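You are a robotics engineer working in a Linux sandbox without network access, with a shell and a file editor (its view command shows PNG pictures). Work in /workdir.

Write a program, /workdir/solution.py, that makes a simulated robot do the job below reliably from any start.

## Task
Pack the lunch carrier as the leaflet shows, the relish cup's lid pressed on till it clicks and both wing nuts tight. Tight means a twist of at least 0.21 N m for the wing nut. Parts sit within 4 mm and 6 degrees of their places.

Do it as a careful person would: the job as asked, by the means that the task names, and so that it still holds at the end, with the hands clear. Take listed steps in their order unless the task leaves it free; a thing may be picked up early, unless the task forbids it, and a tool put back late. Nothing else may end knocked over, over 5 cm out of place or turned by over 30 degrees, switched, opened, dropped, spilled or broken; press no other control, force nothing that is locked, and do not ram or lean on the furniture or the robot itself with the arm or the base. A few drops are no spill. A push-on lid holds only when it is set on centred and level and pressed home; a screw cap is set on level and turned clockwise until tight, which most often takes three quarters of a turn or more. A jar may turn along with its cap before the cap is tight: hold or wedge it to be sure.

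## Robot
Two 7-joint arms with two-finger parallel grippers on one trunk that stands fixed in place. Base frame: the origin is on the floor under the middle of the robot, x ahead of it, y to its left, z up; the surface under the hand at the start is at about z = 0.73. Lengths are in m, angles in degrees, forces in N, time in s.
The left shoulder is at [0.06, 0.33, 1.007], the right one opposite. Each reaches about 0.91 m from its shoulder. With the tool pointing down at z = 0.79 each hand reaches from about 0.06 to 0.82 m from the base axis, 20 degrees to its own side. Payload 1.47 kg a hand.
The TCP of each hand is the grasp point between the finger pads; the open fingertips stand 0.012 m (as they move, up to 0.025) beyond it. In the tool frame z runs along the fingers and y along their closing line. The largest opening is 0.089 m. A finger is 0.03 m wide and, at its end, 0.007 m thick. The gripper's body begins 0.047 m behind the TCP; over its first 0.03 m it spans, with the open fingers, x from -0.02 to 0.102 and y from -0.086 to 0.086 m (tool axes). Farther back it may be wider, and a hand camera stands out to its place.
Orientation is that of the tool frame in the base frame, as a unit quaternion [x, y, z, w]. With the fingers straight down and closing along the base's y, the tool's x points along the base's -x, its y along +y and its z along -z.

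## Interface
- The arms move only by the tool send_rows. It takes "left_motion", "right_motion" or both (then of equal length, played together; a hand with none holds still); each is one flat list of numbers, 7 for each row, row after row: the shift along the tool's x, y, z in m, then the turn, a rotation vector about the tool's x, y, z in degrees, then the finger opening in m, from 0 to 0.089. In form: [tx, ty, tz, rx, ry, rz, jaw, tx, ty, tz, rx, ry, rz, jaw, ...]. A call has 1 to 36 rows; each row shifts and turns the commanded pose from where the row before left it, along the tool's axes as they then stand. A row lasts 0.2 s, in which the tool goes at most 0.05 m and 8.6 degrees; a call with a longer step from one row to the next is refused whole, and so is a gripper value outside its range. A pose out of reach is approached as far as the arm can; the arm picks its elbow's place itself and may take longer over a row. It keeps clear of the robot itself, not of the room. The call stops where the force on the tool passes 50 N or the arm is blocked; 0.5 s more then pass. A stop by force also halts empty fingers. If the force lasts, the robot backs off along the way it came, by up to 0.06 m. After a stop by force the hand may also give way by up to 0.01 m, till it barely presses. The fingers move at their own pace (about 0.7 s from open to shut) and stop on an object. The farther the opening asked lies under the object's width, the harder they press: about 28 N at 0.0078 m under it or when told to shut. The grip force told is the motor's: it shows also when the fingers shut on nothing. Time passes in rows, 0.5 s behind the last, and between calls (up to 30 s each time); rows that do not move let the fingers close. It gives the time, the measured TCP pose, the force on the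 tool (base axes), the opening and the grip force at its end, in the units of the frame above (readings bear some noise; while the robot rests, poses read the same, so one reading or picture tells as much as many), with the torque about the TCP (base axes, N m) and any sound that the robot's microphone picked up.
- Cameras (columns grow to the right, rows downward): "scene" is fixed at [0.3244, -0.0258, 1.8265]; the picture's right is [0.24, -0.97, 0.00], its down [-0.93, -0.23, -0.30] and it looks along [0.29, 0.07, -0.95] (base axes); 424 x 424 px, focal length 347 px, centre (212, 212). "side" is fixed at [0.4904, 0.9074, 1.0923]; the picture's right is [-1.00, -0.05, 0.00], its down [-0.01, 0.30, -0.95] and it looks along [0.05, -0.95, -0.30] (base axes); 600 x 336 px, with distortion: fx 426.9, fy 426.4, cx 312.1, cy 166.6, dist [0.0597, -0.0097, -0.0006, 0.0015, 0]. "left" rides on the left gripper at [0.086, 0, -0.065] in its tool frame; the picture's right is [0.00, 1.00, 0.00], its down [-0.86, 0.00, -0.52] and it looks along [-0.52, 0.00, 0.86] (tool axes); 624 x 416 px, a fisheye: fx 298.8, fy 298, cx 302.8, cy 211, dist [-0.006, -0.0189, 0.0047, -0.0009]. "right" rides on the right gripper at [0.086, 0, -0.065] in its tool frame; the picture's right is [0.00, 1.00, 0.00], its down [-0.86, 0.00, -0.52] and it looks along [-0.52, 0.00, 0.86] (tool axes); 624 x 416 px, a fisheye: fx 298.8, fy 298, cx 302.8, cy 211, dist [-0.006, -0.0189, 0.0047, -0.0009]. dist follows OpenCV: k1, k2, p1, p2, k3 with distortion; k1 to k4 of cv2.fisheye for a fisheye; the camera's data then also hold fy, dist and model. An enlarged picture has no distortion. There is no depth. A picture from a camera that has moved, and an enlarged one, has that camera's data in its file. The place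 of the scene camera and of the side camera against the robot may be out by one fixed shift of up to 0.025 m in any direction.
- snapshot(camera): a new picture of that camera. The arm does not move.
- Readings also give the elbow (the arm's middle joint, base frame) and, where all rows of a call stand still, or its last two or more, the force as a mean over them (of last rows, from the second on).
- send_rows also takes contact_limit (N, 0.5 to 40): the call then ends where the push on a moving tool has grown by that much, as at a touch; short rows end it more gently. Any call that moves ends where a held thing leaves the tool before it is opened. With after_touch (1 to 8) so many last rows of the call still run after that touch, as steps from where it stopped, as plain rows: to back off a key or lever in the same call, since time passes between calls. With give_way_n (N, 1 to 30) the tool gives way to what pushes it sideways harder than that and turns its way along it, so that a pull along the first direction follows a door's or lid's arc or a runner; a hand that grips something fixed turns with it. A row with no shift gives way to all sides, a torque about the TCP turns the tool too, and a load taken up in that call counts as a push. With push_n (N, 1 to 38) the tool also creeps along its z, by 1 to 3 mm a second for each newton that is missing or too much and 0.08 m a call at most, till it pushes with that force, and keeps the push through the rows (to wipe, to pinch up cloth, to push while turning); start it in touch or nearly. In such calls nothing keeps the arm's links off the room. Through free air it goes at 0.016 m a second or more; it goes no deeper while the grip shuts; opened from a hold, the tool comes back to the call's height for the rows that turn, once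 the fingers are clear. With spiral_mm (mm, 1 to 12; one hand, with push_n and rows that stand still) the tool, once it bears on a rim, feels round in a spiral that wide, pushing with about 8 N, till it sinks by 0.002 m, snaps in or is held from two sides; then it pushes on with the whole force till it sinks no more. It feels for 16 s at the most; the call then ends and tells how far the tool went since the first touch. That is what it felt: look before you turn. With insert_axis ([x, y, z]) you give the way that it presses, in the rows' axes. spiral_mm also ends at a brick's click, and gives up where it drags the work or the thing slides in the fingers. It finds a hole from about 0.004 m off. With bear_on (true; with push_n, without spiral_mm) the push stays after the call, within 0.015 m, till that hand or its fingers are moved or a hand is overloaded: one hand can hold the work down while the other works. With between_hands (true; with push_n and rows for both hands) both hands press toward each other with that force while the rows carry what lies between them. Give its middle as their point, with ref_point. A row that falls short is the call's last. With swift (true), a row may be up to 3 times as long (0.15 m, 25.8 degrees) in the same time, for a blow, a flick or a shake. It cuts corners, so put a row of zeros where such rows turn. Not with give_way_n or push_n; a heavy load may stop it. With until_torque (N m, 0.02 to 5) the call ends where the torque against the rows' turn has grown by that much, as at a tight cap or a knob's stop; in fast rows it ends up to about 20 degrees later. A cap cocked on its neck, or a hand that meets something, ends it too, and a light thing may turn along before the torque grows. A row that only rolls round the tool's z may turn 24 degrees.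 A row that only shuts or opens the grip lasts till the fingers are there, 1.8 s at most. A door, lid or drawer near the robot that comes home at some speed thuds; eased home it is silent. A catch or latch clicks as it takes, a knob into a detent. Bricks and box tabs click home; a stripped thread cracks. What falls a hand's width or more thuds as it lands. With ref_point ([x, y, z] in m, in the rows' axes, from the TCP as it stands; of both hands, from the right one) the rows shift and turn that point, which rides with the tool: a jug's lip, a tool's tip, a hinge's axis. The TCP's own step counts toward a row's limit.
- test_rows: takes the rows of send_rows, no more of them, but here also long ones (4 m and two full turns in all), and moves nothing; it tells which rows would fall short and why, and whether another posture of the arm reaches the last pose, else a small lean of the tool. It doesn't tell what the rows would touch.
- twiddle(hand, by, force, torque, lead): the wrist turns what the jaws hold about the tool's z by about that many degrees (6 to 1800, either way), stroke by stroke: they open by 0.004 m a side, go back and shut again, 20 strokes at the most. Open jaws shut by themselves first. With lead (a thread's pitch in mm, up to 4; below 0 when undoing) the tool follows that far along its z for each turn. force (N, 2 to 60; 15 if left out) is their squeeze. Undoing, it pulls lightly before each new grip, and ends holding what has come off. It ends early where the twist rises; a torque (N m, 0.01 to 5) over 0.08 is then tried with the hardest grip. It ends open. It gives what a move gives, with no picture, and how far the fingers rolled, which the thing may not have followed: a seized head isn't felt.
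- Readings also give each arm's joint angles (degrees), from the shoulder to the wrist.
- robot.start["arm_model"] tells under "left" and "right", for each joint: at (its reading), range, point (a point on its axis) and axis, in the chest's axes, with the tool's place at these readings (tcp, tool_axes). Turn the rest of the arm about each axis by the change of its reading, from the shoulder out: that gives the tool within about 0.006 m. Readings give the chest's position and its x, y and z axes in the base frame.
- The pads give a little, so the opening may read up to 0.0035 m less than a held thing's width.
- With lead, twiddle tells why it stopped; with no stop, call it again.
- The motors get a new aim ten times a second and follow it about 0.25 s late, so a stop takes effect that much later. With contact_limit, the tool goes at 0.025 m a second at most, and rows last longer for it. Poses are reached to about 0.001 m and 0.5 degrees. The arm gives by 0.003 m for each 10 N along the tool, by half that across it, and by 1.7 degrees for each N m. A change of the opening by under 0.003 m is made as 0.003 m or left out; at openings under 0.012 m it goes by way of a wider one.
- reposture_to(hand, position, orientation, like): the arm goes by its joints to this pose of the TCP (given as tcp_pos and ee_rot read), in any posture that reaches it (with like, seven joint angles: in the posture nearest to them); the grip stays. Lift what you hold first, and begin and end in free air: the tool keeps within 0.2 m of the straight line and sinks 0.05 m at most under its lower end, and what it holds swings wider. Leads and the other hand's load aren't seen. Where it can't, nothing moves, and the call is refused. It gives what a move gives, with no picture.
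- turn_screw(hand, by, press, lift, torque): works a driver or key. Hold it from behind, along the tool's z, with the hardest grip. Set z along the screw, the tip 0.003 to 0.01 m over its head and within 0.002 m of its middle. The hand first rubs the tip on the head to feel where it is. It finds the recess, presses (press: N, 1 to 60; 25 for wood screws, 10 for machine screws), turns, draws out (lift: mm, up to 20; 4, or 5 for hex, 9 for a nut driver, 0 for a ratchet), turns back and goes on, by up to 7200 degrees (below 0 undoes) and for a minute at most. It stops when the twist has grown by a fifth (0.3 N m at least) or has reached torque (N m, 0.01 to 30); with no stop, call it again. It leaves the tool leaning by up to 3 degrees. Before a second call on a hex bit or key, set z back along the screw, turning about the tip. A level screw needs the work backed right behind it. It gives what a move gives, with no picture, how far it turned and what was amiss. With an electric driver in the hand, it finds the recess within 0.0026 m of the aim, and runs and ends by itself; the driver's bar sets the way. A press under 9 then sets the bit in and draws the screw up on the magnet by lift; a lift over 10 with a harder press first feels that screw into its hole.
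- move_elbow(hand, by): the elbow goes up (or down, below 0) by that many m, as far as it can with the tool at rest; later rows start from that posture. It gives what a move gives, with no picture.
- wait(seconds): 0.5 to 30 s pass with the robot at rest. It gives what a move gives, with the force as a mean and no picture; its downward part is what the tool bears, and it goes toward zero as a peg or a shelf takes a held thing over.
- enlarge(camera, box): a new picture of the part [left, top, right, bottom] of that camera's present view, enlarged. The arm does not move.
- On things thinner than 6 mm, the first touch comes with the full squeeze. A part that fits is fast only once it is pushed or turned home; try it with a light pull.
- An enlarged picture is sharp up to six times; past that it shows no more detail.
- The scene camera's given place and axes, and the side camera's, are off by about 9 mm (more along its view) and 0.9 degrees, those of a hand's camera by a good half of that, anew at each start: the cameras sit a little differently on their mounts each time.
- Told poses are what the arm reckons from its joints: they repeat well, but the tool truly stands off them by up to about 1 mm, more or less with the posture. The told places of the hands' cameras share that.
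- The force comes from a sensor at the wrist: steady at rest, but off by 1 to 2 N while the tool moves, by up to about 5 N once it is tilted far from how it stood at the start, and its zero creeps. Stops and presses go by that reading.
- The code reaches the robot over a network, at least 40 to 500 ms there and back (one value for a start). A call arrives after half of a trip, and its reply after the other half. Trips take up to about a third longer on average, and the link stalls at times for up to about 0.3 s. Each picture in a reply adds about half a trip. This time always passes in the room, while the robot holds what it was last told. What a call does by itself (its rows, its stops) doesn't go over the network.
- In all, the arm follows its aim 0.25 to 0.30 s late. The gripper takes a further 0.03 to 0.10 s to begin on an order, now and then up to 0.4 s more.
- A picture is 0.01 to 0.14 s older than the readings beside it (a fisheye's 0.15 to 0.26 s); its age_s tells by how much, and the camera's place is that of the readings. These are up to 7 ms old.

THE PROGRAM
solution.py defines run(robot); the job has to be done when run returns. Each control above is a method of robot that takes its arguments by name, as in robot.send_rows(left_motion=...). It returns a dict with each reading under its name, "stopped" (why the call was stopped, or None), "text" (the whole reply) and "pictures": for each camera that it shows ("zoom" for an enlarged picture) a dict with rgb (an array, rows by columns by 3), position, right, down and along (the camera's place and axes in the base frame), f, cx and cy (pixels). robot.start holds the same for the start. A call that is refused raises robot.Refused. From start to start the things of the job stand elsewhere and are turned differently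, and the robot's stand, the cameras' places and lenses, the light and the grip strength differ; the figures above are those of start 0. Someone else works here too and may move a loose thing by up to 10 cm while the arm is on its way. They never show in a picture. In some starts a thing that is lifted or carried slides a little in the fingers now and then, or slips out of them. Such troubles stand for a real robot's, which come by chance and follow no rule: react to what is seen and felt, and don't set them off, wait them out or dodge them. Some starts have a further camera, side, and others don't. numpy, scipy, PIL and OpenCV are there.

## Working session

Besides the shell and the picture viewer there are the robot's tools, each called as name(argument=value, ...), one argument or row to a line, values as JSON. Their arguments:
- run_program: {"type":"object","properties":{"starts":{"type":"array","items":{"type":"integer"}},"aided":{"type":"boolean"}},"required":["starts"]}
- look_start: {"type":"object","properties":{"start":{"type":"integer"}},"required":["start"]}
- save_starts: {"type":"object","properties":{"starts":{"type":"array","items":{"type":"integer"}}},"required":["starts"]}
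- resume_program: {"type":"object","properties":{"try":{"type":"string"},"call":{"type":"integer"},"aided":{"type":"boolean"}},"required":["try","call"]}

Start 0 reads:
clock: 0.0
left_tcp_pos: [0.4318, 0.3125, 1.0339]
left_ee_rot: [0.001, 1.0, 0.0, 0.0]
left_force: [0.0, 0.0, 0.0]
left_wrist_torque: [0.0, 0.0, 0.0]
left_opening: 0.0887
left_grasp_force: 0.0
left_joint angles: [53.7, -29.2, -41.3, 125.8, -19.3, 77.8, -159.6]
left_elbow: [0.024, 0.438, 1.2819]
right_tcp_pos: [0.5214, -0.0824, 0.9795]
right_ee_rot: [0.0, 1.0, 0.0, 0.0]
right_force: [0.0, 0.0, 0.0]
right_wrist_torque: [0.0, 0.0, 0.0]
right_opening: 0.0887
right_grasp_force: 0.1
right_joint angles: [1.2, 11.2, 29.5, 102.8, -5.9, 67.5, -147.6]
right_elbow: [0.161, -0.302, 1.286]
chest position: [0.0003, -0.0001, 1.0068]
chest axes: [[1.0, -0.0002, 0.0], [0.0002, 1.0, 0.0], [0.0, 0.0, 1.0]]
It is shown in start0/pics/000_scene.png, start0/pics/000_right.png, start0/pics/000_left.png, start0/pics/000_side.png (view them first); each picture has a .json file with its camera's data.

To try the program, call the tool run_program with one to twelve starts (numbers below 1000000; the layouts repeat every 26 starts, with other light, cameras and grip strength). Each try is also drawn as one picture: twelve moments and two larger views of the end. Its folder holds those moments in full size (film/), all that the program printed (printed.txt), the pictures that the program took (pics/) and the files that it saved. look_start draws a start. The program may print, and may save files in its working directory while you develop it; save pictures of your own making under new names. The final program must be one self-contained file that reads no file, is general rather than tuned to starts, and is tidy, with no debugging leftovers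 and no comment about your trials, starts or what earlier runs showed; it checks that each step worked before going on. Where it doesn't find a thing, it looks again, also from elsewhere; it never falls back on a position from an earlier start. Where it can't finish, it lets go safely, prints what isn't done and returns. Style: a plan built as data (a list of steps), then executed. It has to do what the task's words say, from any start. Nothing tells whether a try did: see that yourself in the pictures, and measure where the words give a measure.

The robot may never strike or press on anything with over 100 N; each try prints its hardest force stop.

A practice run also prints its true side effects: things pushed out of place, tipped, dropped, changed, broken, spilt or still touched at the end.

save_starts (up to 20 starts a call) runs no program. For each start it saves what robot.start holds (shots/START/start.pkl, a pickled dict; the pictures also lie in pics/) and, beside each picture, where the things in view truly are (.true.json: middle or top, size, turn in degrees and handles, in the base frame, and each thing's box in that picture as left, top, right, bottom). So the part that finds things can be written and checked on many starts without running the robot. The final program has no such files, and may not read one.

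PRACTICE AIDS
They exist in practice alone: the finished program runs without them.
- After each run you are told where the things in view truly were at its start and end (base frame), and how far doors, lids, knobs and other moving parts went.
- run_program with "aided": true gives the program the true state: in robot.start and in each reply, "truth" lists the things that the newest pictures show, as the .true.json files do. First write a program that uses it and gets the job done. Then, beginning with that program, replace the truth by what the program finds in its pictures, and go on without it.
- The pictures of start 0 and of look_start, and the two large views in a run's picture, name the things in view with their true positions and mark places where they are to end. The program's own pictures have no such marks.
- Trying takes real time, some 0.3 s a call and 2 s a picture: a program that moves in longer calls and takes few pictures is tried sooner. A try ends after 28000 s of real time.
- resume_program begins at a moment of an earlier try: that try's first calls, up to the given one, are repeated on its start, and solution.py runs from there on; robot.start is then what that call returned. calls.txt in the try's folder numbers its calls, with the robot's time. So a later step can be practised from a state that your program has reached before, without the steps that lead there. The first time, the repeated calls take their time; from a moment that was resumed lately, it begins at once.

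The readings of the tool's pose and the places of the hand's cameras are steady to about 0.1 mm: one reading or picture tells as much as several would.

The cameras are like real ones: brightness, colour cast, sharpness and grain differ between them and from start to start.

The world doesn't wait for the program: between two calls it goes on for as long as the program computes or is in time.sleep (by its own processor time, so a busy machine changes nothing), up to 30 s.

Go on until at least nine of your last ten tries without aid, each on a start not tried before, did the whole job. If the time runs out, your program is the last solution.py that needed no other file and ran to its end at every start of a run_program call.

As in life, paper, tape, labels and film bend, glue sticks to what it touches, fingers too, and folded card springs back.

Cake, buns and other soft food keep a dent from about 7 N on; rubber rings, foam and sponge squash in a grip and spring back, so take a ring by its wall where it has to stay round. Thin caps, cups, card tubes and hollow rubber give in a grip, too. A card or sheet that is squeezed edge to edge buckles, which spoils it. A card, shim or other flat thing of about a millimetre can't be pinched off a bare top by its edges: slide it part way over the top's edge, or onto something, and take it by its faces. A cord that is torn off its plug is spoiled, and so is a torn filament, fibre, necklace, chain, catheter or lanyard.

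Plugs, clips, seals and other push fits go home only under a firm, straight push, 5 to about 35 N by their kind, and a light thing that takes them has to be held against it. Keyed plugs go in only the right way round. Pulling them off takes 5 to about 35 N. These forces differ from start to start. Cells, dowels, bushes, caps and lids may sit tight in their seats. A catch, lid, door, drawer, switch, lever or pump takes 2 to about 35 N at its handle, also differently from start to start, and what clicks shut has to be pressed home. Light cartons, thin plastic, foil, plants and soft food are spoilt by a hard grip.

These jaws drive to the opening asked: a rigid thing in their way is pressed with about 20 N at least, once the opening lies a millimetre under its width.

```bash
cd /workdir; ls -laR . | head -50; cat start0/pics/*.json; nproc; python3 -V; pip list 2>/dev/null
```

```text
.:
total 16
drwxr-xr-x  4 agent agent 4096 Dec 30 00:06 .
drwxr-xr-x 22 root  root  4096 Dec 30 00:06 ..
drwxr-xr-x  2 agent agent 4096 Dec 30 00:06 pics
drwxr-xr-x  3 agent agent 4096 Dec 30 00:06 start0

./pics:
total 8
drwxr-xr-x 2 agent agent 4096 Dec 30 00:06 .
drwxr-xr-x 4 agent agent 4096 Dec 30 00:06 ..

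./start0:
total 12
drwxr-xr-x 3 agent agent 4096 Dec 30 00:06 .
drwxr-xr-x 4 agent agent 4096 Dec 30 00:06 ..
drwxr-xr-x 2 agent agent 4096 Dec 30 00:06 pics

./start0/pics:
total 1352
drwxr-xr-x 2 agent agent   4096 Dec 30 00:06 .
drwxr-xr-x 3 agent agent   4096 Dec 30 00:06 ..
-rw-r--r-- 1 agent agent    269 Jan  1  1970 000_left.json
-rw-r--r-- 1 agent agent 371410 Jan  1  1970 000_left.png
-rw-r--r-- 1 agent agent    273 Jan  1  1970 000_right.json
-rw-r--r-- 1 agent agent 340959 Jan  1  1970 000_right.png
-rw-r--r-- 1 agent agent    199 Jan  1  1970 000_scene.json
-rw-r--r-- 1 agent agent 296540 Jan  1  1970 000_scene.png
-rw-r--r-- 1 agent agent    278 Jan  1  1970 000_side.json
-rw-r--r-- 1 agent agent 340614 Jan  1  1970 000_side.png
{"position": [0.3454, 0.3126, 1.098], "right": [0.0023, 1.0, -0.0], "down": [0.8563, -0.002, 0.5164], "along": [0.5164, -0.0012, -0.8563], "f": 298.8, "cx": 302.8, "cy": 211.0, "fy": 298.0, "dist": [-0.006, -0.0189, 0.0047, -0.0009], "model": "fisheye", "age_s": 0.237}{"position": [0.4357, -0.0827, 1.0443], "right": [-0.0002, 1.0, 0.0002], "down": [0.8564, 0.0001, 0.5164], "along": [0.5164, 0.0002, -0.8564], "f": 298.8, "cx": 302.8, "cy": 211.0, "fy": 298.0, "dist": [-0.006, -0.0189, 0.0047, -0.0009], "model": "fisheye", "age_s": 0.215}{"position": [0.3244, -0.0258, 1.8265], "right": [0.2399, -0.9708, 0.0], "down": [-0.9253, -0.2287, -0.3027], "along": [0.2938, 0.0726, -0.9531], "f": 346.7, "cx": 212.0, "cy": 212.0, "age_s": 0.045}{"position": [0.4904, 0.9074, 1.0923], "right": [-0.9989, -0.0475, 0.0], "down": [-0.0143, 0.3011, -0.9535], "along": [0.0453, -0.9524, -0.3015], "f": 426.9, "cx": 312.1, "cy": 166.6, "fy": 426.4, "dist": [0.0597, -0.0097, -0.0006, 0.0015, 0], "model": "radial", "age_s": 0.025}2
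Python 3.13.15
```

View /workdir/start0/pics/000_scene.png

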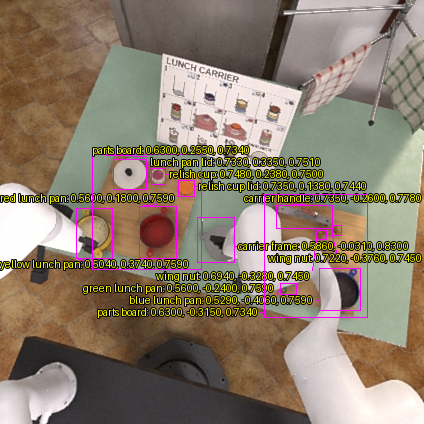

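View /workdir/start0/pics/000_right.png

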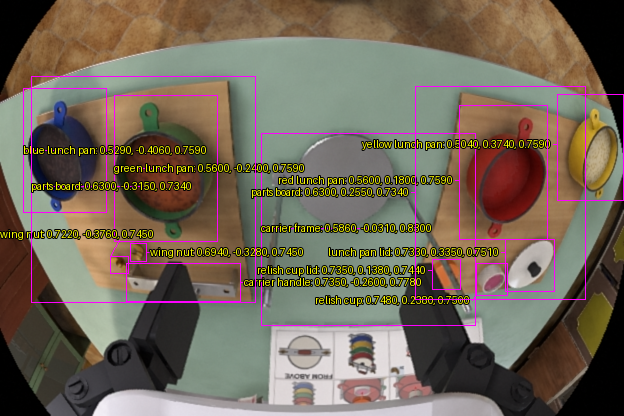

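View /workdir/start0/pics/000_left.png

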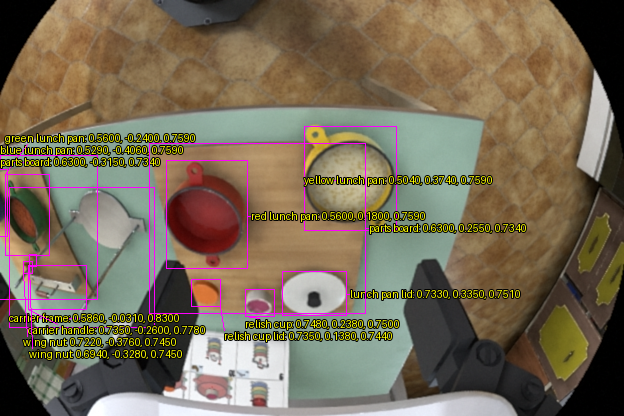

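View /workdir/start0/pics/000_side.png

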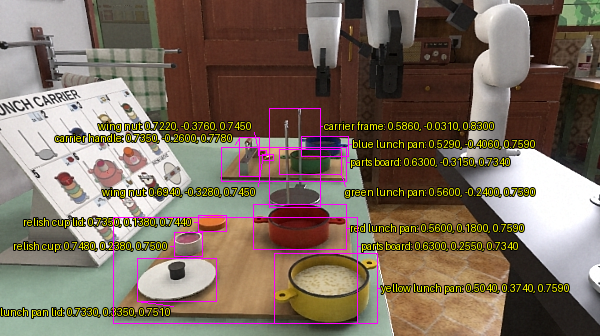

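save_starts(
  starts=[0,1,2,3,4,5,6,7,8,9,10,11,12,13,14,15,16,17,18,19],
)

```text
shots/0: start.pkl, pics/000_scene.true.json, pics/000_right.true.json, pics/000_left.true.json, pics/000_side.true.json
shots/1: start.pkl, pics/000_scene.true.json, pics/000_right.true.json, pics/000_left.true.json, pics/000_side.true.json
shots/2: start.pkl, pics/000_scene.true.json, pics/000_right.true.json, pics/000_left.true.json, pics/000_side.true.json
shots/3: start.pkl, pics/000_scene.true.json, pics/000_right.true.json, pics/000_left.true.json, pics/000_side.true.json
shots/4: start.pkl, pics/000_scene.true.json, pics/000_right.true.json, pics/000_left.true.json, pics/000_side.true.json
shots/5: start.pkl, pics/000_scene.true.json, pics/000_right.true.json, pics/000_left.true.json, pics/000_side.true.json
shots/6: start.pkl, pics/000_scene.true.json, pics/000_right.true.json, pics/000_left.true.json, pics/000_side.true.json
shots/7: start.pkl, pics/000_scene.true.json, pics/000_right.true.json, pics/000_left.true.json, pics/000_side.true.json
shots/8: start.pkl, pics/000_scene.true.json, pics/000_right.true.json, pics/000_left.true.json, pics/000_side.true.json
shots/9: start.pkl, pics/000_scene.true.json, pics/000_right.true.json, pics/000_left.true.json, pics/000_side.true.json
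shots/10: start.pkl, pics/000_scene.true.json, pics/000_right.true.json, pics/000_left.true.json, pics/000_side.true.json
shots/11: start.pkl, pics/000_scene.true.json, pics/000_right.true.json, pics/000_left.true.json, pics/000_side.true.json
shots/12: start.pkl, pics/000_scene.true.json, pics/000_right.true.json, pics/000_left.true.json, pics/000_side.true.json
shots/13: start.pkl, pics/000_scene.true.json, pics/000_right.true.json, pics/000_left.true.json, pics/000_side.true.json
shots/14: start.pkl, pics/000_scene.true.json, pics/000_right.true.json, pics/000_left.true.json, pics/000_side.true.json
shots/15: start.pkl, pics/000_scene.true.json, pics/000_right.true.json, pics/000_left.true.json, pics/000_side.true.json
shots/16: start.pkl, pics/000_scene.true.json, pics/000_right.true.json, pics/000_left.true.json, pics/000_side.true.json
shots/17: start.pkl, pics/000_scene.true.json, pics/000_right.true.json, pics/000_left.true.json, pics/000_side.true.json
shots/18: start.pkl, pics/000_scene.true.json, pics/000_right.true.json, pics/000_left.true.json, pics/000_side.true.json
shots/19: start.pkl, pics/000_scene.true.json, pics/000_right.true.json, pics/000_left.true.json, pics/000_side.true.json
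```

```bash
cd /workdir; ls -R shots | head -40; ls pics | head; cat shots/0/pics/*scene.true.json
```

```text
shots:
0
1
10
11
12
13
14
15
16
17
18
19
2
3
4
5
6
7
8
9

shots/0:
pics
start.pkl

shots/0/pics:
000_left.json
000_left.png
000_left.true.json
000_right.json
000_right.png
000_right.true.json
000_scene.json
000_scene.png
000_scene.true.json
000_side.json
000_side.png
000_side.true.json

{"time_s": 0.0, "things": [{"name": "carrier frame", "centre": [0.586, -0.031, 0.83], "size": [0.172, 0.12, 0.2], "yaw": -96.0, "tilt": 0, "foot_top_z": [0.73, 0.93], "box": [197, 217, 234, 262]}, {"name": "blue lunch pan", "centre": [0.529, -0.406, 0.759], "size": [0.17, 0.112, 0.043], "yaw": 154.0, "tilt": 0, "foot_top_z": [0.738, 0.781], "box": [319, 268, 360, 310]}, {"name": "yellow lunch pan", "centre": [0.504, 0.374, 0.759], "size": [0.17, 0.112, 0.043], "yaw": -144.0, "tilt": 0, "foot_top_z": [0.738, 0.781], "box": [76, 208, 112, 258]}, {"name": "green lunch pan", "centre": [0.56, -0.24, 0.759], "size": [0.17, 0.112, 0.043], "yaw": 0.0, "tilt": 0, "foot_top_z": [0.738, 0.781], "box": [280, 283, 296, 294]}, {"name": "red lunch pan", "centre": [0.56, 0.18, 0.759], "size": [0.17, 0.112, 0.043], "yaw": 0.0, "tilt": 0, "foot_top_z": [0.738, 0.781], "box": [139, 206, 176, 258]}, {"name": "relish cup", "centre": [0.748, 0.238, 0.75], "size": [0.046, 0.046, 0.024], "yaw": 87.0, "tilt": 0, "foot_top_z": [0.738, 0.762], "box": [151, 168, 165, 184]}, {"name": "lunch pan lid", "centre": [0.733, 0.335, 0.751], "size": [0.112, 0.112, 0.027], "yaw": -90.0, "tilt": 0, "foot_top_z": [0.738, 0.765], "box": [113, 159, 146, 189]}, {"name": "carrier handle", "centre": [0.735, -0.26, 0.778], "size": [0.172, 0.024, 0.079], "yaw": -90.0, "tilt": 0, "foot_top_z": [0.738, 0.817], "box": [276, 205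, 332, 228]}, {"name": "relish cup lid", "centre": [0.735, 0.138, 0.744], "size": [0.053, 0.053, 0.012], "yaw": -90.0, "tilt": 0, "foot_top_z": [0.738, 0.75], "box": [178, 180, 194, 196]}, {"name": "wing nut", "centre": [0.722, -0.376, 0.745], "size": [0.032, 0.014, 0.019], "yaw": 38.0, "tilt": 90, "foot_top_z": [0.738, 0.752], "box": [332, 225, 341, 235]}, {"name": "wing nut", "centre": [0.694, -0.328, 0.745], "size": [0.032, 0.014, 0.019], "yaw": -32.0, "tilt": 90, "foot_top_z": [0.738, 0.752], "box": [316, 230, 326, 239]}, {"name": "parts board", "centre": [0.63, -0.315, 0.734], "size": [0.31, 0.33, 0.008], "yaw": -90.0, "tilt": 0, "foot_top_z": [0.73, 0.738], "box": [264, 194, 367, 317]}, {"name": "parts board", "centre": [0.63, 0.255, 0.734], "size": [0.31, 0.33, 0.008], "yaw": -90.0, "tilt": 0, "foot_top_z": [0.73, 0.738], "box": [92, 154, 201, 269]}]}
```

save_starts(
  starts=[20,21,22,23,24,25,26,27,28,29,30,31,32,33,34,35,36,37,38,39],
)

```text
shots/20: start.pkl, pics/000_scene.true.json, pics/000_right.true.json, pics/000_left.true.json, pics/000_side.true.json
shots/21: start.pkl, pics/000_scene.true.json, pics/000_right.true.json, pics/000_left.true.json, pics/000_side.true.json
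shots/22: start.pkl, pics/000_scene.true.json, pics/000_right.true.json, pics/000_left.true.json, pics/000_side.true.json
shots/23: start.pkl, pics/000_scene.true.json, pics/000_right.true.json, pics/000_left.true.json, pics/000_side.true.json
shots/24: start.pkl, pics/000_scene.true.json, pics/000_right.true.json, pics/000_left.true.json, pics/000_side.true.json
shots/25: start.pkl, pics/000_scene.true.json, pics/000_right.true.json, pics/000_left.true.json, pics/000_side.true.json
shots/26: start.pkl, pics/000_scene.true.json, pics/000_right.true.json, pics/000_left.true.json, pics/000_side.true.json
shots/27: start.pkl, pics/000_scene.true.json, pics/000_right.true.json, pics/000_left.true.json, pics/000_side.true.json
shots/28: start.pkl, pics/000_scene.true.json, pics/000_right.true.json, pics/000_left.true.json, pics/000_side.true.json
shots/29: start.pkl, pics/000_scene.true.json, pics/000_right.true.json, pics/000_left.true.json, pics/000_side.true.json
shots/30: start.pkl, pics/000_scene.true.json, pics/000_right.true.json, pics/000_left.true.json, pics/000_side.true.json
shots/31: start.pkl, pics/000_scene.true.json, pics/000_right.true.json, pics/000_left.true.json, pics/000_side.true.json
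shots/32: start.pkl, pics/000_scene.true.json, pics/000_right.true.json, pics/000_left.true.json, pics/000_side.true.json
shots/33: start.pkl, pics/000_scene.true.json, pics/000_right.true.json, pics/000_left.true.json, pics/000_side.true.json
shots/34: start.pkl, pics/000_scene.true.json, pics/000_right.true.json, pics/000_left.true.json, pics/000_side.true.json
shots/35: start.pkl, pics/000_scene.true.json, pics/000_right.true.json, pics/000_left.true.json, pics/000_side.true.json
shots/36: start.pkl, pics/000_scene.true.json, pics/000_right.true.json, pics/000_left.true.json, pics/000_side.true.json
shots/37: start.pkl, pics/000_scene.true.json, pics/000_right.true.json, pics/000_left.true.json, pics/000_side.true.json
shots/38: start.pkl, pics/000_scene.true.json, pics/000_right.true.json, pics/000_left.true.json, pics/000_side.true.json
shots/39: start.pkl, pics/000_scene.true.json, pics/000_right.true.json, pics/000_left.true.json, pics/000_side.true.json
```

```bash
cd /workdir; cat > /tmp/a.py <<'E'
import pickle,json,glob
s=pickle.load(open('shots/0/start.pkl','rb'))
for k,v in s.items():
    if k=='pictures':
        for c,p in v.items(): print(c,{a:(b if a!='rgb' else b.shape) for a,b in p.items()})
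    else: print(k,v)
for i in range(20):
    d=json.load(open(f'shots/{i}/pics/000_scene.true.json'))
    s=pickle.load(open(f'shots/{i}/start.pkl','rb'))
    print(i, list(s['pictures']), s['left_tcp_pos'],s['right_tcp_pos'], s['pictures']['scene']['position'],s['pictures']['scene']['rgb'].shape,s['pictures']['left']['rgb'].shape)
    for t in d['things']: print('   ',t['name'],t['centre'],t['size'],t['yaw'],t['tilt'])
E
python3 /tmp/a.py
```

```text
stopped None
text clock: 0.0
left_tcp_pos: [0.4318, 0.3125, 1.0339]
left_ee_rot: [0.001, 1.0, 0.0, 0.0]
left_force: [0.0, 0.0, 0.0]
left_wrist_torque: [0.0, 0.0, 0.0]
left_opening: 0.0887
left_grasp_force: 0.0
left_joint angles: [53.7, -29.2, -41.3, 125.8, -19.3, 77.8, -159.6]
left_elbow: [0.024, 0.438, 1.2819]
right_tcp_pos: [0.5214, -0.0824, 0.9795]
right_ee_rot: [0.0, 1.0, 0.0, 0.0]
right_force: [0.0, 0.0, 0.0]
right_wrist_torque: [0.0, 0.0, 0.0]
right_opening: 0.0887
right_grasp_force: 0.1
right_joint angles: [1.2, 11.2, 29.5, 102.8, -5.9, 67.5, -147.6]
right_elbow: [0.161, -0.302, 1.286]
chest position: [0.0003, -0.0001, 1.0068]
chest axes: [[1.0, -0.0002, 0.0], [0.0002, 1.0, 0.0], [0.0, 0.0, 1.0]]
clock 0.0
left_tcp_pos [0.4318, 0.3125, 1.0339]
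left_ee_rot [0.001, 1.0, 0.0, 0.0]
left_force [0.0, 0.0, 0.0]
left_wrist_torque [0.0, 0.0, 0.0]
left_opening 0.0887
left_grasp_force 0.0
left_joint angles [53.7, -29.2, -41.3, 125.8, -19.3, 77.8, -159.6]
left_elbow [0.024, 0.438, 1.2819]
right_tcp_pos [0.5214, -0.0824, 0.9795]
right_ee_rot [0.0, 1.0, 0.0, 0.0]
right_force [0.0, 0.0, 0.0]
right_wrist_torque [0.0, 0.0, 0.0]
right_opening 0.0887
right_grasp_force 0.1
right_joint angles [1.2, 11.2, 29.5, 102.8, -5.9, 67.5, -147.6]
right_elbow [0.161, -0.302, 1.286]
chest position [0.0003, -0.0001, 1.0068]
chest axes [[1.0, -0.0002, 0.0], [0.0002, 1.0, 0.0], [0.0, 0.0, 1.0]]
scene {'position': array([ 0.3244, -0.0258,  1.8265]), 'right': array([ 0.2399, -0.9708,  0.    ]), 'down': array([-0.9253, -0.2287, -0.3027]), 'along': array([ 0.2938,  0.0726, -0.9531]), 'f': 346.7, 'cx': 212.0, 'cy': 212.0, 'age_s': 0.045, 'rgb': (424, 424, 3)}
right {'position': array([ 0.4357, -0.0827,  1.0443]), 'right': array([-2.e-04,  1.e+00,  2.e-04]), 'down': array([8.564e-01, 1.000e-04, 5.164e-01]), 'along': array([ 5.164e-01,  2.000e-04, -8.564e-01]), 'f': 298.8, 'cx': 302.8, 'cy': 211.0, 'fy': 298.0, 'dist': array([-0.006 , -0.0189,  0.0047, -0.0009]), 'model': 'fisheye', 'age_s': 0.215, 'rgb': (416, 624, 3)}
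left {'position': array([0.3454, 0.3126, 1.098 ]), 'right': array([ 0.0023,  1.    , -0.    ]), 'down': array([ 0.8563, -0.002 ,  0.5164]), 'along': array([ 0.5164, -0.0012, -0.8563]), 'f': 298.8, 'cx': 302.8, 'cy': 211.0, 'fy': 298.0, 'dist': array([-0.006 , -0.0189,  0.0047, -0.0009]), 'model': 'fisheye', 'age_s': 0.237, 'rgb': (416, 624, 3)}
side {'position': array([0.4904, 0.9074, 1.0923]), 'right': array([-0.9989, -0.0475,  0.    ]), 'down': array([-0.0143,  0.3011, -0.9535]), 'along': array([ 0.0453, -0.9524, -0.3015]), 'f': 426.9, 'cx': 312.1, 'cy': 166.6, 'fy': 426.4, 'dist': array([ 0.0597, -0.0097, -0.0006,  0.0015,  0.    ]), 'model': 'radial', 'age_s': 0.025, 'rgb': (336, 600, 3)}
arm_model {'left': {'at': [53.73, -29.22, -41.28, 125.76, -19.28, 77.75, -159.58], 'range': [[-175.0, 175.0], [-116.0, 118.0], [-175.0, 175.0], [-3.0, 181.0], [-175.0, 175.0], [-95.0, 178.0], [-175.0, 175.0]], 'point': [[0.06, 0.33, 0.0], [0.06, 0.33, 0.0], [-0.0246, 0.4453, 0.2557], [0.0237, 0.4381, 0.275], [0.3606, 0.3392, 0.2737], [0.3606, 0.3392, 0.2737], [0.4318, 0.3127, 0.1767]], 'axis': [[0.0, 0.0, -1.0], [0.8063, 0.5916, 0.0], [0.2888, -0.3936, -0.8727], [0.2653, 0.9088, -0.3221], [-0.9152, 0.3425, 0.2123], [0.3506, 0.9365, 0.0007], [0.0, -0.0007, 1.0]], 'slides': [False, False, False, False, False, False, False], 'tcp': [0.4318, 0.3128, 0.0269], 'tool_axes': [[-1.0, 0.0018, 0.0], [0.0018, 1.0, 0.0007], [0.0, 0.0007, -1.0]]}, 'right': {'at': [1.17, 11.17, 29.48, 102.79, -5.87, 67.55, -147.62], 'range': [[-175.0, 175.0], [-116.0, 118.0], [-175.0, 175.0], [-3.0, 181.0], [-175.0, 175.0], [-95.0, 178.0], [-175.0, 175.0]], 'point': [[0.06, -0.33, 0.0], [0.06, -0.33, 0.0], [0.1167, -0.3288, 0.2875], [0.161, -0.3021, 0.2786], [0.4573, -0.1232, 0.2192], [0.4573, -0.1232, 0.2192], [0.5214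, -0.0823, 0.1222]], 'axis': [[0.0, 0.0, 1.0], [-0.0205, 0.9998, 0.0], [0.1936, 0.004, 0.9811], [-0.5006, 0.8604, 0.0953], [0.78, 0.496, -0.3816], [-0.5364, 0.844, 0.0007], [-0.0001, 0.0008, -1.0]], 'slides': [False, False, False, False, False, False, False], 'tcp': [0.5214, -0.0822, -0.0276], 'tool_axes': [[-1.0, -0.0009, 0.0001], [-0.0009, 1.0, 0.0008], [-0.0001, 0.0008, -1.0]]}}
0 ['scene', 'right', 'left', 'side'] [0.4318, 0.3125, 1.0339] [0.5214, -0.0824, 0.9795] [ 0.3244 -0.0258  1.8265] (424, 424, 3) (416, 624, 3)
    carrier frame [0.586, -0.031, 0.83] [0.172, 0.12, 0.2] -96.0 0
    blue lunch pan [0.529, -0.406, 0.759] [0.17, 0.112, 0.043] 154.0 0
    yellow lunch pan [0.504, 0.374, 0.759] [0.17, 0.112, 0.043] -144.0 0
    green lunch pan [0.56, -0.24, 0.759] [0.17, 0.112, 0.043] 0.0 0
    red lunch pan [0.56, 0.18, 0.759] [0.17, 0.112, 0.043] 0.0 0
    relish cup [0.748, 0.238, 0.75] [0.046, 0.046, 0.024] 87.0 0
    lunch pan lid [0.733, 0.335, 0.751] [0.112, 0.112, 0.027] -90.0 0
    carrier handle [0.735, -0.26, 0.778] [0.172, 0.024, 0.079] -90.0 0
    relish cup lid [0.735, 0.138, 0.744] [0.053, 0.053, 0.012] -90.0 0
    wing nut [0.722, -0.376, 0.745] [0.032, 0.014, 0.019] 38.0 90
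    wing nut [0.694, -0.328, 0.745] [0.032, 0.014, 0.019] -32.0 90
    parts board [0.63, -0.315, 0.734] [0.31, 0.33, 0.008] -90.0 0
    parts board [0.63, 0.255, 0.734] [0.31, 0.33, 0.008] -90.0 0
1 ['scene', 'right', 'left', 'side'] [0.4204, 0.4185, 1.0463] [0.4624, 0.0143, 1.0726] [0.3347 0.4248 1.7831] (424, 424, 3) (416, 624, 3)
    carrier frame [0.572, 0.125, 0.83] [0.172, 0.12, 0.2] -107.0 0
    blue lunch pan [0.518, -0.248, 0.759] [0.17, 0.112, 0.043] 20.0 0
    yellow lunch pan [0.529, 0.549, 0.759] [0.17, 0.112, 0.043] 152.0 0
    green lunch pan [0.568, -0.062, 0.759] [0.17, 0.112, 0.043] -174.0 0
    red lunch pan [0.507, 0.346, 0.759] [0.17, 0.112, 0.043] -35.0 0
    relish cup [0.741, 0.366, 0.75] [0.046, 0.046, 0.024] -91.0 0
    lunch pan lid [0.741, 0.481, 0.751] [0.112, 0.112, 0.027] -91.0 0
    carrier handle [0.735, -0.11, 0.778] [0.172, 0.024, 0.079] -90.0 0
    relish cup lid [0.739, 0.284, 0.744] [0.053, 0.053, 0.012] -91.0 0
    wing nut [0.754, -0.254, 0.745] [0.032, 0.014, 0.019] -122.0 90
    wing nut [0.784, -0.19, 0.745] [0.032, 0.014, 0.019] 141.0 90
    parts board [0.636, 0.403, 0.734] [0.31, 0.33, 0.008] -91.0 0
    parts board [0.63, -0.165, 0.734] [0.31, 0.33, 0.008] -90.0 0
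2 ['scene', 'right', 'left', 'side'] [0.4295, 0.39, 1.0361] [0.4628, -0.0097, 1.0549] [0.6402 0.2702 1.8227] (424, 424, 3) (416, 624, 3)
    carrier frame [0.542, 0.107, 0.83] [0.172, 0.12, 0.2] -96.0 0
    blue lunch pan [0.541, -0.226, 0.759] [0.17, 0.112, 0.043] 178.0 0
    yellow lunch pan [0.508, 0.547, 0.759] [0.17, 0.112, 0.043] 91.0 0
    green lunch pan [0.543, -0.098, 0.759] [0.17, 0.112, 0.043] 1.0 0
    red lunch pan [0.546, 0.336, 0.759] [0.17, 0.112, 0.043] -4.0 0
    relish cup [0.724, 0.363, 0.75] [0.046, 0.046, 0.024] -94.0 0
    lunch pan lid [0.731, 0.478, 0.751] [0.112, 0.112, 0.027] -94.0 0
    carrier handle [0.735, -0.11, 0.778] [0.172, 0.024, 0.079] -90.0 0
    relish cup lid [0.718, 0.281, 0.744] [0.053, 0.053, 0.012] -94.0 0
    wing nut [0.666, -0.238, 0.745] [0.032, 0.014, 0.019] 60.0 90
    wing nut [0.675, -0.167, 0.745] [0.032, 0.014, 0.019] -130.0 90
    parts board [0.622, 0.406, 0.734] [0.31, 0.33, 0.008] -94.0 0
    parts board [0.63, -0.165, 0.734] [0.31, 0.33, 0.008] -90.0 0
3 ['scene', 'right', 'left', 'side'] [0.4048, 0.2242, 1.0427] [0.3834, -0.077, 1.0642] [0.4338 0.3144 1.7838] (424, 424, 3) (416, 624, 3)
    carrier frame [0.535, -0.014, 0.83] [0.172, 0.12, 0.2] 108.0 0
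    blue lunch pan [0.532, -0.399, 0.759] [0.17, 0.112, 0.043] -4.0 0
    yellow lunch pan [0.522, 0.399, 0.759] [0.17, 0.112, 0.043] -103.0 0
    green lunch pan [0.537, -0.221, 0.759] [0.17, 0.112, 0.043] -155.0 0
    red lunch pan [0.545, 0.192, 0.759] [0.17, 0.112, 0.043] -166.0 0
    relish cup [0.735, 0.22, 0.75] [0.046, 0.046, 0.024] -90.0 0
    lunch pan lid [0.733, 0.335, 0.751] [0.112, 0.112, 0.027] -90.0 0
    carrier handle [0.735, -0.26, 0.778] [0.172, 0.024, 0.079] -90.0 0
    relish cup lid [0.735, 0.138, 0.744] [0.053, 0.053, 0.012] -90.0 0
    wing nut [0.654, -0.376, 0.745] [0.032, 0.014, 0.019] -7.0 90
    wing nut [0.787, -0.296, 0.745] [0.032, 0.014, 0.019] -172.0 90
    parts board [0.63, 0.255, 0.734] [0.31, 0.33, 0.008] -90.0 0
4 ['scene', 'right', 'left', 'side'] [0.4323, 0.1655, 1.0324] [0.442, -0.1372, 0.9896] [0.4029 0.0418 1.8281] (424, 424, 3) (416, 624, 3)
    carrier frame [0.55, -0.075, 0.83] [0.172, 0.12, 0.2] -105.0 0
    blue lunch pan [0.537, -0.465, 0.759] [0.17, 0.112, 0.043] 61.0 0
    yellow lunch pan [0.562, 0.319, 0.759] [0.17, 0.112, 0.043] 111.0 0
    green lunch pan [0.56, -0.29, 0.759] [0.17, 0.112, 0.043] 0.0 0
    red lunch pan [0.559, 0.136, 0.759] [0.17, 0.112, 0.043] -1.0 0
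    relish cup [0.735, 0.173, 0.75] [0.046, 0.046, 0.024] -91.0 0
    lunch pan lid [0.735, 0.288, 0.751] [0.112, 0.112, 0.027] -91.0 0
    carrier handle [0.735, -0.31, 0.778] [0.172, 0.024, 0.079] -90.0 0
    relish cup lid [0.733, 0.091, 0.744] [0.053, 0.053, 0.012] -91.0 0
    wing nut [0.691, -0.415, 0.745] [0.032, 0.014, 0.019] -40.0 90
    wing nut [0.784, -0.398, 0.745] [0.032, 0.014, 0.019] 95.0 90
    parts board [0.63, 0.21, 0.734] [0.31, 0.33, 0.008] -91.0 0
    parts board [0.63, -0.365, 0.734] [0.31, 0.33, 0.008] -90.0 0
5 ['scene', 'right', 'left', 'side'] [0.4216, 0.1908, 1.0758] [0.4344, -0.1601, 1.0696] [ 0.6278 -0.1214  1.8332] (424, 424, 3) (416, 624, 3)
    carrier frame [0.59, -0.08, 0.83] [0.172, 0.12, 0.2] -90.0 0
    blue lunch pan [0.56, -0.44, 0.759] [0.17, 0.112, 0.043] 0.0 0
    yellow lunch pan [0.505, 0.332, 0.759] [0.17, 0.112, 0.043] -56.0 0
    green lunch pan [0.53, -0.273, 0.759] [0.17, 0.112, 0.043] -152.0 0
    red lunch pan [0.545, 0.13, 0.759] [0.17, 0.112, 0.043] -3.0 0
    relish cup [0.722, 0.161, 0.75] [0.046, 0.046, 0.024] -93.0 0
    lunch pan lid [0.727, 0.276, 0.751] [0.112, 0.112, 0.027] -93.0 0
    carrier handle [0.735, -0.31, 0.778] [0.172, 0.024, 0.079] -90.0 0
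    relish cup lid [0.718, 0.079, 0.744] [0.053, 0.053, 0.012] -93.0 0
    wing nut [0.792, -0.401, 0.745] [0.032, 0.014, 0.019] 42.0 90
    wing nut [0.684, -0.463, 0.745] [0.032, 0.014, 0.019] -96.0 90
    parts board [0.619, 0.202, 0.734] [0.31, 0.33, 0.008] -93.0 0
    parts board [0.63, -0.365, 0.734] [0.31, 0.33, 0.008] -90.0 0
6 ['scene', 'right', 'left', 'side'] [0.3886, 0.2527, 1.0672] [0.3889, -0.0469, 1.0773] [0.2274 0.3458 2.1244] (424, 424, 3) (416, 624, 3)
    carrier frame [0.59, 0.013, 0.83] [0.172, 0.12, 0.2] -83.0 0
    blue lunch pan [0.588, -0.349, 0.759] [0.17, 0.112, 0.043] 91.0 0
    yellow lunch pan [0.51, 0.429, 0.759] [0.17, 0.112, 0.043] 137.0 0
    green lunch pan [0.53, -0.188, 0.759] [0.17, 0.112, 0.043] 178.0 0
    red lunch pan [0.56, 0.23, 0.759] [0.17, 0.112, 0.043] 0.0 0
    relish cup [0.77, 0.29, 0.75] [0.046, 0.046, 0.024] -90.0 0
    lunch pan lid [0.733, 0.385, 0.751] [0.112, 0.112, 0.027] -90.0 0
    carrier handle [0.735, -0.21, 0.778] [0.172, 0.024, 0.079] -90.0 0
    relish cup lid [0.735, 0.188, 0.744] [0.053, 0.053, 0.012] -90.0 0
    wing nut [0.649, -0.225, 0.745] [0.032, 0.014, 0.019] -40.0 90
    wing nut [0.76, -0.365, 0.747] [0.032, 0.014, 0.019] -90.0 0
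    parts board [0.63, 0.305, 0.734] [0.31, 0.33, 0.008] -90.0 0
7 ['scene', 'right', 'left', 'side'] [0.4102, 0.2147, 1.0794] [0.4597, -0.6565, 1.0352] [ 0.3373 -0.0941  1.8793] (424, 424, 3) (416, 624, 3)
    carrier frame [0.555, -0.083, 0.83] [0.172, 0.12, 0.2] 29.0 0
    blue lunch pan [0.56, -0.44, 0.759] [0.17, 0.112, 0.043] 0.0 0
    yellow lunch pan [0.53, 0.352, 0.759] [0.17, 0.112, 0.043] 13.0 0
    green lunch pan [0.56, -0.29, 0.759] [0.17, 0.112, 0.043] 0.0 0
    red lunch pan [0.507, 0.136, 0.759] [0.17, 0.112, 0.043] 5.0 0
    relish cup [0.724, 0.154, 0.75] [0.046, 0.046, 0.024] -93.0 0
    lunch pan lid [0.728, 0.269, 0.751] [0.112, 0.112, 0.027] -93.0 0
    carrier handle [0.735, -0.31, 0.778] [0.172, 0.024, 0.079] -90.0 0
    relish cup lid [0.72, 0.072, 0.744] [0.053, 0.053, 0.012] -93.0 0
    wing nut [0.791, -0.397, 0.745] [0.032, 0.014, 0.019] 76.0 90
    wing nut [0.693, -0.382, 0.745] [0.032, 0.014, 0.019] -127.0 90
    parts board [0.621, 0.194, 0.734] [0.31, 0.33, 0.008] -93.0 0
8 ['scene', 'right', 'left', 'side'] [0.4451, 0.2952, 1.0307] [0.4486, -0.1137, 1.0324] [ 0.5885 -0.1215  1.8142] (424, 424, 3) (416, 624, 3)
    carrier frame [0.578, -0.047, 0.83] [0.172, 0.12, 0.2] -98.0 0
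    blue lunch pan [0.525, -0.383, 0.759] [0.17, 0.112, 0.043] 2.0 0
    yellow lunch pan [0.533, 0.351, 0.759] [0.17, 0.112, 0.043] 83.0 0
    green lunch pan [0.56, -0.24, 0.759] [0.17, 0.112, 0.043] 0.0 0
    red lunch pan [0.56, 0.18, 0.759] [0.17, 0.112, 0.043] 0.0 0
    relish cup [0.735, 0.22, 0.75] [0.046, 0.046, 0.024] -90.0 0
    lunch pan lid [0.733, 0.335, 0.751] [0.112, 0.112, 0.027] -90.0 0
    carrier handle [0.735, -0.26, 0.778] [0.172, 0.024, 0.079] -90.0 0
    relish cup lid [0.735, 0.138, 0.744] [0.053, 0.053, 0.012] -90.0 0
    wing nut [0.747, -0.399, 0.745] [0.032, 0.014, 0.019] -7.0 90
    wing nut [0.691, -0.325, 0.745] [0.032, 0.014, 0.019] 65.0 90
    parts board [0.63, 0.255, 0.734] [0.31, 0.33, 0.008] -90.0 0
    parts board [0.63, -0.315, 0.734] [0.31, 0.33, 0.008] -90.0 0
9 ['scene', 'right', 'left', 'side'] [0.5171, 0.4111, 0.9864] [0.4604, -0.0454, 0.976] [ 0.2164 -0.0039  2.1672] (424, 424, 3) (416, 624, 3)
    carrier frame [0.58, 0.009, 0.83] [0.172, 0.12, 0.2] -75.0 0
    blue lunch pan [0.484, -0.355, 0.759] [0.17, 0.112, 0.043] 85.0 0
    yellow lunch pan [0.507, 0.44, 0.759] [0.17, 0.112, 0.043] -46.0 0
    green lunch pan [0.56, -0.19, 0.759] [0.17, 0.112, 0.043] 0.0 0
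    red lunch pan [0.547, 0.233, 0.759] [0.17, 0.112, 0.043] -2.0 0
    relish cup [0.724, 0.265, 0.75] [0.046, 0.046, 0.024] -92.0 0
    lunch pan lid [0.727, 0.38, 0.751] [0.112, 0.112, 0.027] -92.0 0
    carrier handle [0.735, -0.21, 0.778] [0.172, 0.024, 0.079] -90.0 0
    relish cup lid [0.721, 0.184, 0.744] [0.053, 0.053, 0.012] -92.0 0
    wing nut [0.791, -0.345, 0.745] [0.032, 0.014, 0.019] -167.0 90
    wing nut [0.678, -0.309, 0.745] [0.032, 0.014, 0.019] -7.0 90
    parts board [0.621, 0.305, 0.734] [0.31, 0.33, 0.008] -92.0 0
    parts board [0.63, -0.265, 0.734] [0.31, 0.33, 0.008] -90.0 0
10 ['scene', 'right', 'left', 'side'] [0.4296, 0.1734, 1.043] [0.4411, -0.1406, 1.0362] [ 0.6439 -0.1358  1.8508] (424, 424, 3) (416, 624, 3)
    carrier frame [0.591, -0.098, 0.83] [0.172, 0.12, 0.2] -90.0 0
    blue lunch pan [0.574, -0.463, 0.759] [0.17, 0.112, 0.043] 40.0 0
    yellow lunch pan [0.521, 0.348, 0.759] [0.17, 0.112, 0.043] 14.0 0
    green lunch pan [0.56, -0.29, 0.759] [0.17, 0.112, 0.043] 0.0 0
    red lunch pan [0.569, 0.13, 0.759] [0.17, 0.112, 0.043] -1.0 0
    relish cup [0.744, 0.168, 0.75] [0.046, 0.046, 0.024] -91.0 0
    lunch pan lid [0.744, 0.283, 0.751] [0.112, 0.112, 0.027] -91.0 0
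    carrier handle [0.735, -0.31, 0.778] [0.172, 0.024, 0.079] -90.0 0
    relish cup lid [0.743, 0.086, 0.744] [0.053, 0.053, 0.012] -91.0 0
    wing nut [0.705, -0.465, 0.747] [0.032, 0.014, 0.019] -90.0 0
    wing nut [0.764, -0.429, 0.745] [0.032, 0.014, 0.019] 7.0 90
    parts board [0.64, 0.204, 0.734] [0.31, 0.33, 0.008] -91.0 0
    parts board [0.63, -0.365, 0.734] [0.31, 0.33, 0.008] -90.0 0
11 ['scene', 'right', 'left', 'side'] [0.4125, 0.2096, 1.0287] [0.3833, -0.0837, 1.0592] [ 0.3565 -0.2781  1.7738] (424, 424, 3) (416, 624, 3)
    carrier frame [0.548, -0.026, 0.83] [0.172, 0.12, 0.2] 175.0 0
    blue lunch pan [0.536, -0.409, 0.759] [0.17, 0.112, 0.043] -71.0 0
    yellow lunch pan [0.56, 0.33, 0.759] [0.17, 0.112, 0.043] 0.0 0
    green lunch pan [0.56, -0.24, 0.759] [0.17, 0.112, 0.043] 0.0 0
    red lunch pan [0.56, 0.18, 0.759] [0.17, 0.112, 0.043] 0.0 0
    relish cup [0.784, 0.236, 0.75] [0.046, 0.046, 0.024] 170.0 0
    lunch pan lid [0.733, 0.335, 0.751] [0.112, 0.112, 0.027] -90.0 0
    carrier handle [0.744, -0.416, 0.774] [0.172, 0.024, 0.079] -91.0 3
    relish cup lid [0.735, 0.138, 0.744] [0.053, 0.053, 0.012] -90.0 0
    wing nut [0.705, -0.415, 0.747] [0.032, 0.014, 0.019] -90.0 0
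    wing nut [0.656, -0.401, 0.745] [0.032, 0.014, 0.019] 0.0 90
    parts board [0.63, 0.255, 0.734] [0.31, 0.33, 0.008] -90.0 0
12 ['scene', 'right', 'left', 'side'] [0.4594, 0.2519, 1.0459] [0.3719, -0.123, 1.0828] [ 0.4156 -0.1176  1.8061] (424, 424, 3) (416, 624, 3)
    carrier frame [0.546, -0.044, 0.83] [0.172, 0.12, 0.2] 8.0 0
    blue lunch pan [0.49, -0.463, 0.759] [0.17, 0.112, 0.043] 57.0 0
    yellow lunch pan [0.56, 0.28, 0.759] [0.17, 0.112, 0.043] 0.0 0
    green lunch pan [0.56, -0.29, 0.759] [0.17, 0.112, 0.043] 0.0 0
    red lunch pan [0.56, 0.13, 0.759] [0.17, 0.112, 0.043] 0.0 0
    relish cup [0.735, 0.17, 0.75] [0.046, 0.046, 0.024] -90.0 0
    lunch pan lid [0.733, 0.285, 0.751] [0.112, 0.112, 0.027] -90.0 0
    carrier handle [0.735, -0.31, 0.778] [0.172, 0.024, 0.079] -90.0 0
    relish cup lid [0.735, 0.088, 0.744] [0.053, 0.053, 0.012] -90.0 0
    wing nut [0.679, -0.436, 0.745] [0.032, 0.014, 0.019] 38.0 90
    wing nut [0.784, -0.432, 0.745] [0.032, 0.014, 0.019] -98.0 90
    parts board [0.63, 0.205, 0.734] [0.31, 0.33, 0.008] -90.0 0
13 ['scene', 'right', 'left', 'side'] [0.4284, 0.3187, 1.0193] [0.4596, -0.0547, 1.0045] [0.3781 0.2355 1.791 ] (424, 424, 3) (416, 624, 3)
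    carrier frame [0.56, 0.019, 0.83] [0.172, 0.12, 0.2] -11.0 0
    blue lunch pan [0.524, -0.347, 0.759] [0.17, 0.112, 0.043] -15.0 0
    yellow lunch pan [0.569, 0.456, 0.759] [0.17, 0.112, 0.043] -175.0 0
    green lunch pan [0.56, -0.19, 0.759] [0.17, 0.112, 0.043] 0.0 0
    red lunch pan [0.555, 0.235, 0.759] [0.17, 0.112, 0.043] 0.0 0
    relish cup [0.73, 0.274, 0.75] [0.046, 0.046, 0.024] -90.0 0
    lunch pan lid [0.729, 0.389, 0.751] [0.112, 0.112, 0.027] -90.0 0
    carrier handle [0.735, -0.21, 0.778] [0.172, 0.024, 0.079] -90.0 0
    relish cup lid [0.73, 0.192, 0.744] [0.053, 0.053, 0.012] -90.0 0
    wing nut [0.68, -0.327, 0.745] [0.032, 0.014, 0.019] 115.0 90
    wing nut [0.781, -0.285, 0.745] [0.032, 0.014, 0.019] 28.0 90
    parts board [0.625, 0.31, 0.734] [0.31, 0.33, 0.008] -90.0 0
    parts board [0.63, -0.265, 0.734] [0.31, 0.33, 0.008] -90.0 0
14 ['scene', 'right', 'left', 'side'] [0.4285, 0.1746, 1.0563] [0.4458, -0.1243, 1.0062] [ 0.3954 -0.3439  1.8008] (424, 424, 3) (416, 624, 3)
    carrier frame [0.54, -0.069, 0.83] [0.172, 0.12, 0.2] 3.0 0
    blue lunch pan [0.531, -0.459, 0.759] [0.17, 0.112, 0.043] -31.0 0
    yellow lunch pan [0.548, 0.348, 0.759] [0.17, 0.112, 0.043] 44.0 0
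    green lunch pan [0.56, -0.29, 0.759] [0.17, 0.112, 0.043] 0.0 0
    red lunch pan [0.56, 0.13, 0.759] [0.17, 0.112, 0.043] 0.0 0
    relish cup [0.724, 0.187, 0.75] [0.046, 0.046, 0.024] -167.0 0
    lunch pan lid [0.733, 0.285, 0.751] [0.112, 0.112, 0.027] -90.0 0
    carrier handle [0.735, -0.31, 0.778] [0.172, 0.024, 0.079] -90.0 0
    relish cup lid [0.735, 0.088, 0.744] [0.053, 0.053, 0.012] -90.0 0
    wing nut [0.782, -0.373, 0.745] [0.032, 0.014, 0.019] 123.0 90
    wing nut [0.763, -0.431, 0.745] [0.032, 0.014, 0.019] 81.0 90
    parts board [0.63, 0.205, 0.734] [0.31, 0.33, 0.008] -90.0 0
    parts board [0.63, -0.365, 0.734] [0.31, 0.33, 0.008] -90.0 0
15 ['scene', 'right', 'left', 'side'] [0.3724, 0.2754, 1.0719] [0.4622, -0.0198, 0.9836] [0.468  0.3308 1.7648] (424, 424, 3) (416, 624, 3)
    carrier frame [0.611, 0.067, 0.83] [0.172, 0.12, 0.2] -81.0 0
    blue lunch pan [0.61, -0.29, 0.759] [0.17, 0.112, 0.043] 0.0 0
    yellow lunch pan [0.594, 0.442, 0.759] [0.17, 0.112, 0.043] 148.0 0
    green lunch pan [0.61, -0.14, 0.759] [0.17, 0.112, 0.043] 0.0 0
    red lunch pan [0.601, 0.282, 0.759] [0.17, 0.112, 0.043] -2.0 0
    relish cup [0.778, 0.315, 0.75] [0.046, 0.046, 0.024] -92.0 0
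    lunch pan lid [0.78, 0.43, 0.751] [0.112, 0.112, 0.027] -92.0 0
    carrier handle [0.785, -0.16, 0.778] [0.172, 0.024, 0.079] -90.0 0
    relish cup lid [0.774, 0.233, 0.744] [0.053, 0.053, 0.012] -92.0 0
    wing nut [0.724, -0.27, 0.745] [0.032, 0.014, 0.019] -177.0 90
    wing nut [0.744, -0.24, 0.745] [0.032, 0.014, 0.019] -179.0 90
    parts board [0.68, -0.215, 0.734] [0.31, 0.33, 0.008] -90.0 0
16 ['scene', 'right', 'left', 'side'] [0.408, 0.278, 1.0304] [0.4392, -0.1481, 0.999] [ 0.2499 -0.3515  2.1004] (424, 424, 3) (416, 624, 3)
    carrier frame [0.593, -0.028, 0.83] [0.172, 0.12, 0.2] 90.0 0
    blue lunch pan [0.56, -0.39, 0.759] [0.17, 0.112, 0.043] 0.0 0
    yellow lunch pan [0.52, 0.363, 0.759] [0.17, 0.112, 0.043] -148.0 0
    green lunch pan [0.56, -0.24, 0.759] [0.17, 0.112, 0.043] 0.0 0
    red lunch pan [0.56, 0.18, 0.759] [0.17, 0.112, 0.043] 0.0 0
    relish cup [0.735, 0.22, 0.75] [0.046, 0.046, 0.024] -90.0 0
    lunch pan lid [0.733, 0.335, 0.751] [0.112, 0.112, 0.027] -90.0 0
    carrier handle [0.735, -0.26, 0.778] [0.172, 0.024, 0.079] -90.0 0
    relish cup lid [0.735, 0.138, 0.744] [0.053, 0.053, 0.012] -90.0 0
    wing nut [0.682, -0.347, 0.745] [0.032, 0.014, 0.019] 59.0 90
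    wing nut [0.791, -0.393, 0.745] [0.032, 0.014, 0.019] 61.0 90
    parts board [0.63, -0.315, 0.734] [0.31, 0.33, 0.008] -90.0 0
    parts board [0.63, 0.255, 0.734] [0.31, 0.33, 0.008] -90.0 0
17 ['scene', 'right', 'left', 'side'] [0.3869, 0.2539, 1.0854] [0.4561, -0.0783, 1.0384] [0.4238 0.1972 1.7829] (424, 424, 3) (416, 624, 3)
    carrier frame [0.541, 0.061, 0.83] [0.172, 0.12, 0.2] 178.0 0
    blue lunch pan [0.514, -0.35, 0.759] [0.17, 0.112, 0.043] -178.0 0
    yellow lunch pan [0.544, 0.396, 0.759] [0.17, 0.112, 0.043] -170.0 0
    green lunch pan [0.568, -0.162, 0.759] [0.17, 0.112, 0.043] 114.0 0
    red lunch pan [0.56, 0.23, 0.759] [0.17, 0.112, 0.043] 0.0 0
    relish cup [0.735, 0.27, 0.75] [0.046, 0.046, 0.024] -90.0 0
    lunch pan lid [0.733, 0.385, 0.751] [0.112, 0.112, 0.027] -90.0 0
    carrier handle [0.735, -0.21, 0.778] [0.172, 0.024, 0.079] -90.0 0
    relish cup lid [0.735, 0.188, 0.744] [0.053, 0.053, 0.012] -90.0 0
    wing nut [0.694, -0.328, 0.745] [0.032, 0.014, 0.019] 133.0 90
    wing nut [0.79, -0.271, 0.745] [0.032, 0.014, 0.019] 90.0 90
    parts board [0.63, -0.265, 0.734] [0.31, 0.33, 0.008] -90.0 0
    parts board [0.63, 0.305, 0.734] [0.31, 0.33, 0.008] -90.0 0
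18 ['scene', 'right', 'left', 'side'] [0.4411, 0.3581, 1.025] [0.4536, -0.0925, 0.9758] [ 0.6502 -0.0148  1.8054] (424, 424, 3) (416, 624, 3)
    carrier frame [0.55, 0.006, 0.83] [0.172, 0.12, 0.2] -155.0 0
    blue lunch pan [0.56, -0.34, 0.759] [0.17, 0.112, 0.043] 0.0 0
    yellow lunch pan [0.56, 0.403, 0.759] [0.17, 0.112, 0.043] 109.0 0
    green lunch pan [0.56, -0.19, 0.759] [0.17, 0.112, 0.043] 0.0 0
    red lunch pan [0.555, 0.232, 0.759] [0.17, 0.112, 0.043] 0.0 0
    relish cup [0.73, 0.27, 0.75] [0.046, 0.046, 0.024] -90.0 0
    lunch pan lid [0.729, 0.385, 0.751] [0.112, 0.112, 0.027] -90.0 0
    carrier handle [0.735, -0.21, 0.778] [0.172, 0.024, 0.079] -90.0 0
    relish cup lid [0.73, 0.188, 0.744] [0.053, 0.053, 0.012] -90.0 0
    wing nut [0.776, -0.269, 0.745] [0.032, 0.014, 0.019] 7.0 90
    wing nut [0.734, -0.332, 0.745] [0.032, 0.014, 0.019] -152.0 90
    parts board [0.63, -0.265, 0.734] [0.31, 0.33, 0.008] -90.0 0
    parts board [0.626, 0.306, 0.734] [0.31, 0.33, 0.008] -90.0 0
19 ['scene', 'right', 'left', 'side'] [0.4006, 0.2315, 1.0607] [0.4494, -0.11, 1.0456] [0.3642 0.1115 1.789 ] (424, 424, 3) (416, 624, 3)
    carrier frame [0.532, -0.064, 0.83] [0.172, 0.12, 0.2] 100.0 0
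    blue lunch pan [0.56, -0.44, 0.759] [0.17, 0.112, 0.043] 0.0 0
    yellow lunch pan [0.568, 0.335, 0.759] [0.17, 0.112, 0.043] -54.0 0
    green lunch pan [0.56, -0.29, 0.759] [0.17, 0.112, 0.043] 0.0 0
    red lunch pan [0.56, 0.13, 0.759] [0.17, 0.112, 0.043] 0.0 0
    relish cup [0.735, 0.17, 0.75] [0.046, 0.046, 0.024] -90.0 0
    lunch pan lid [0.733, 0.285, 0.751] [0.112, 0.112, 0.027] -90.0 0
    carrier handle [0.735, -0.31, 0.778] [0.172, 0.024, 0.079] -90.0 0
    relish cup lid [0.735, 0.088, 0.744] [0.053, 0.053, 0.012] -90.0 0
    wing nut [0.8, -0.372, 0.738] [0.032, 0.014, 0.019] -140.0 82
    wing nut [0.691, -0.359, 0.745] [0.032, 0.014, 0.019] -129.0 90
    parts board [0.63, 0.205, 0.734] [0.31, 0.33, 0.008] -90.0 0
    parts board [0.63, -0.365, 0.734] [0.31, 0.33, 0.008] -90.0 0
```

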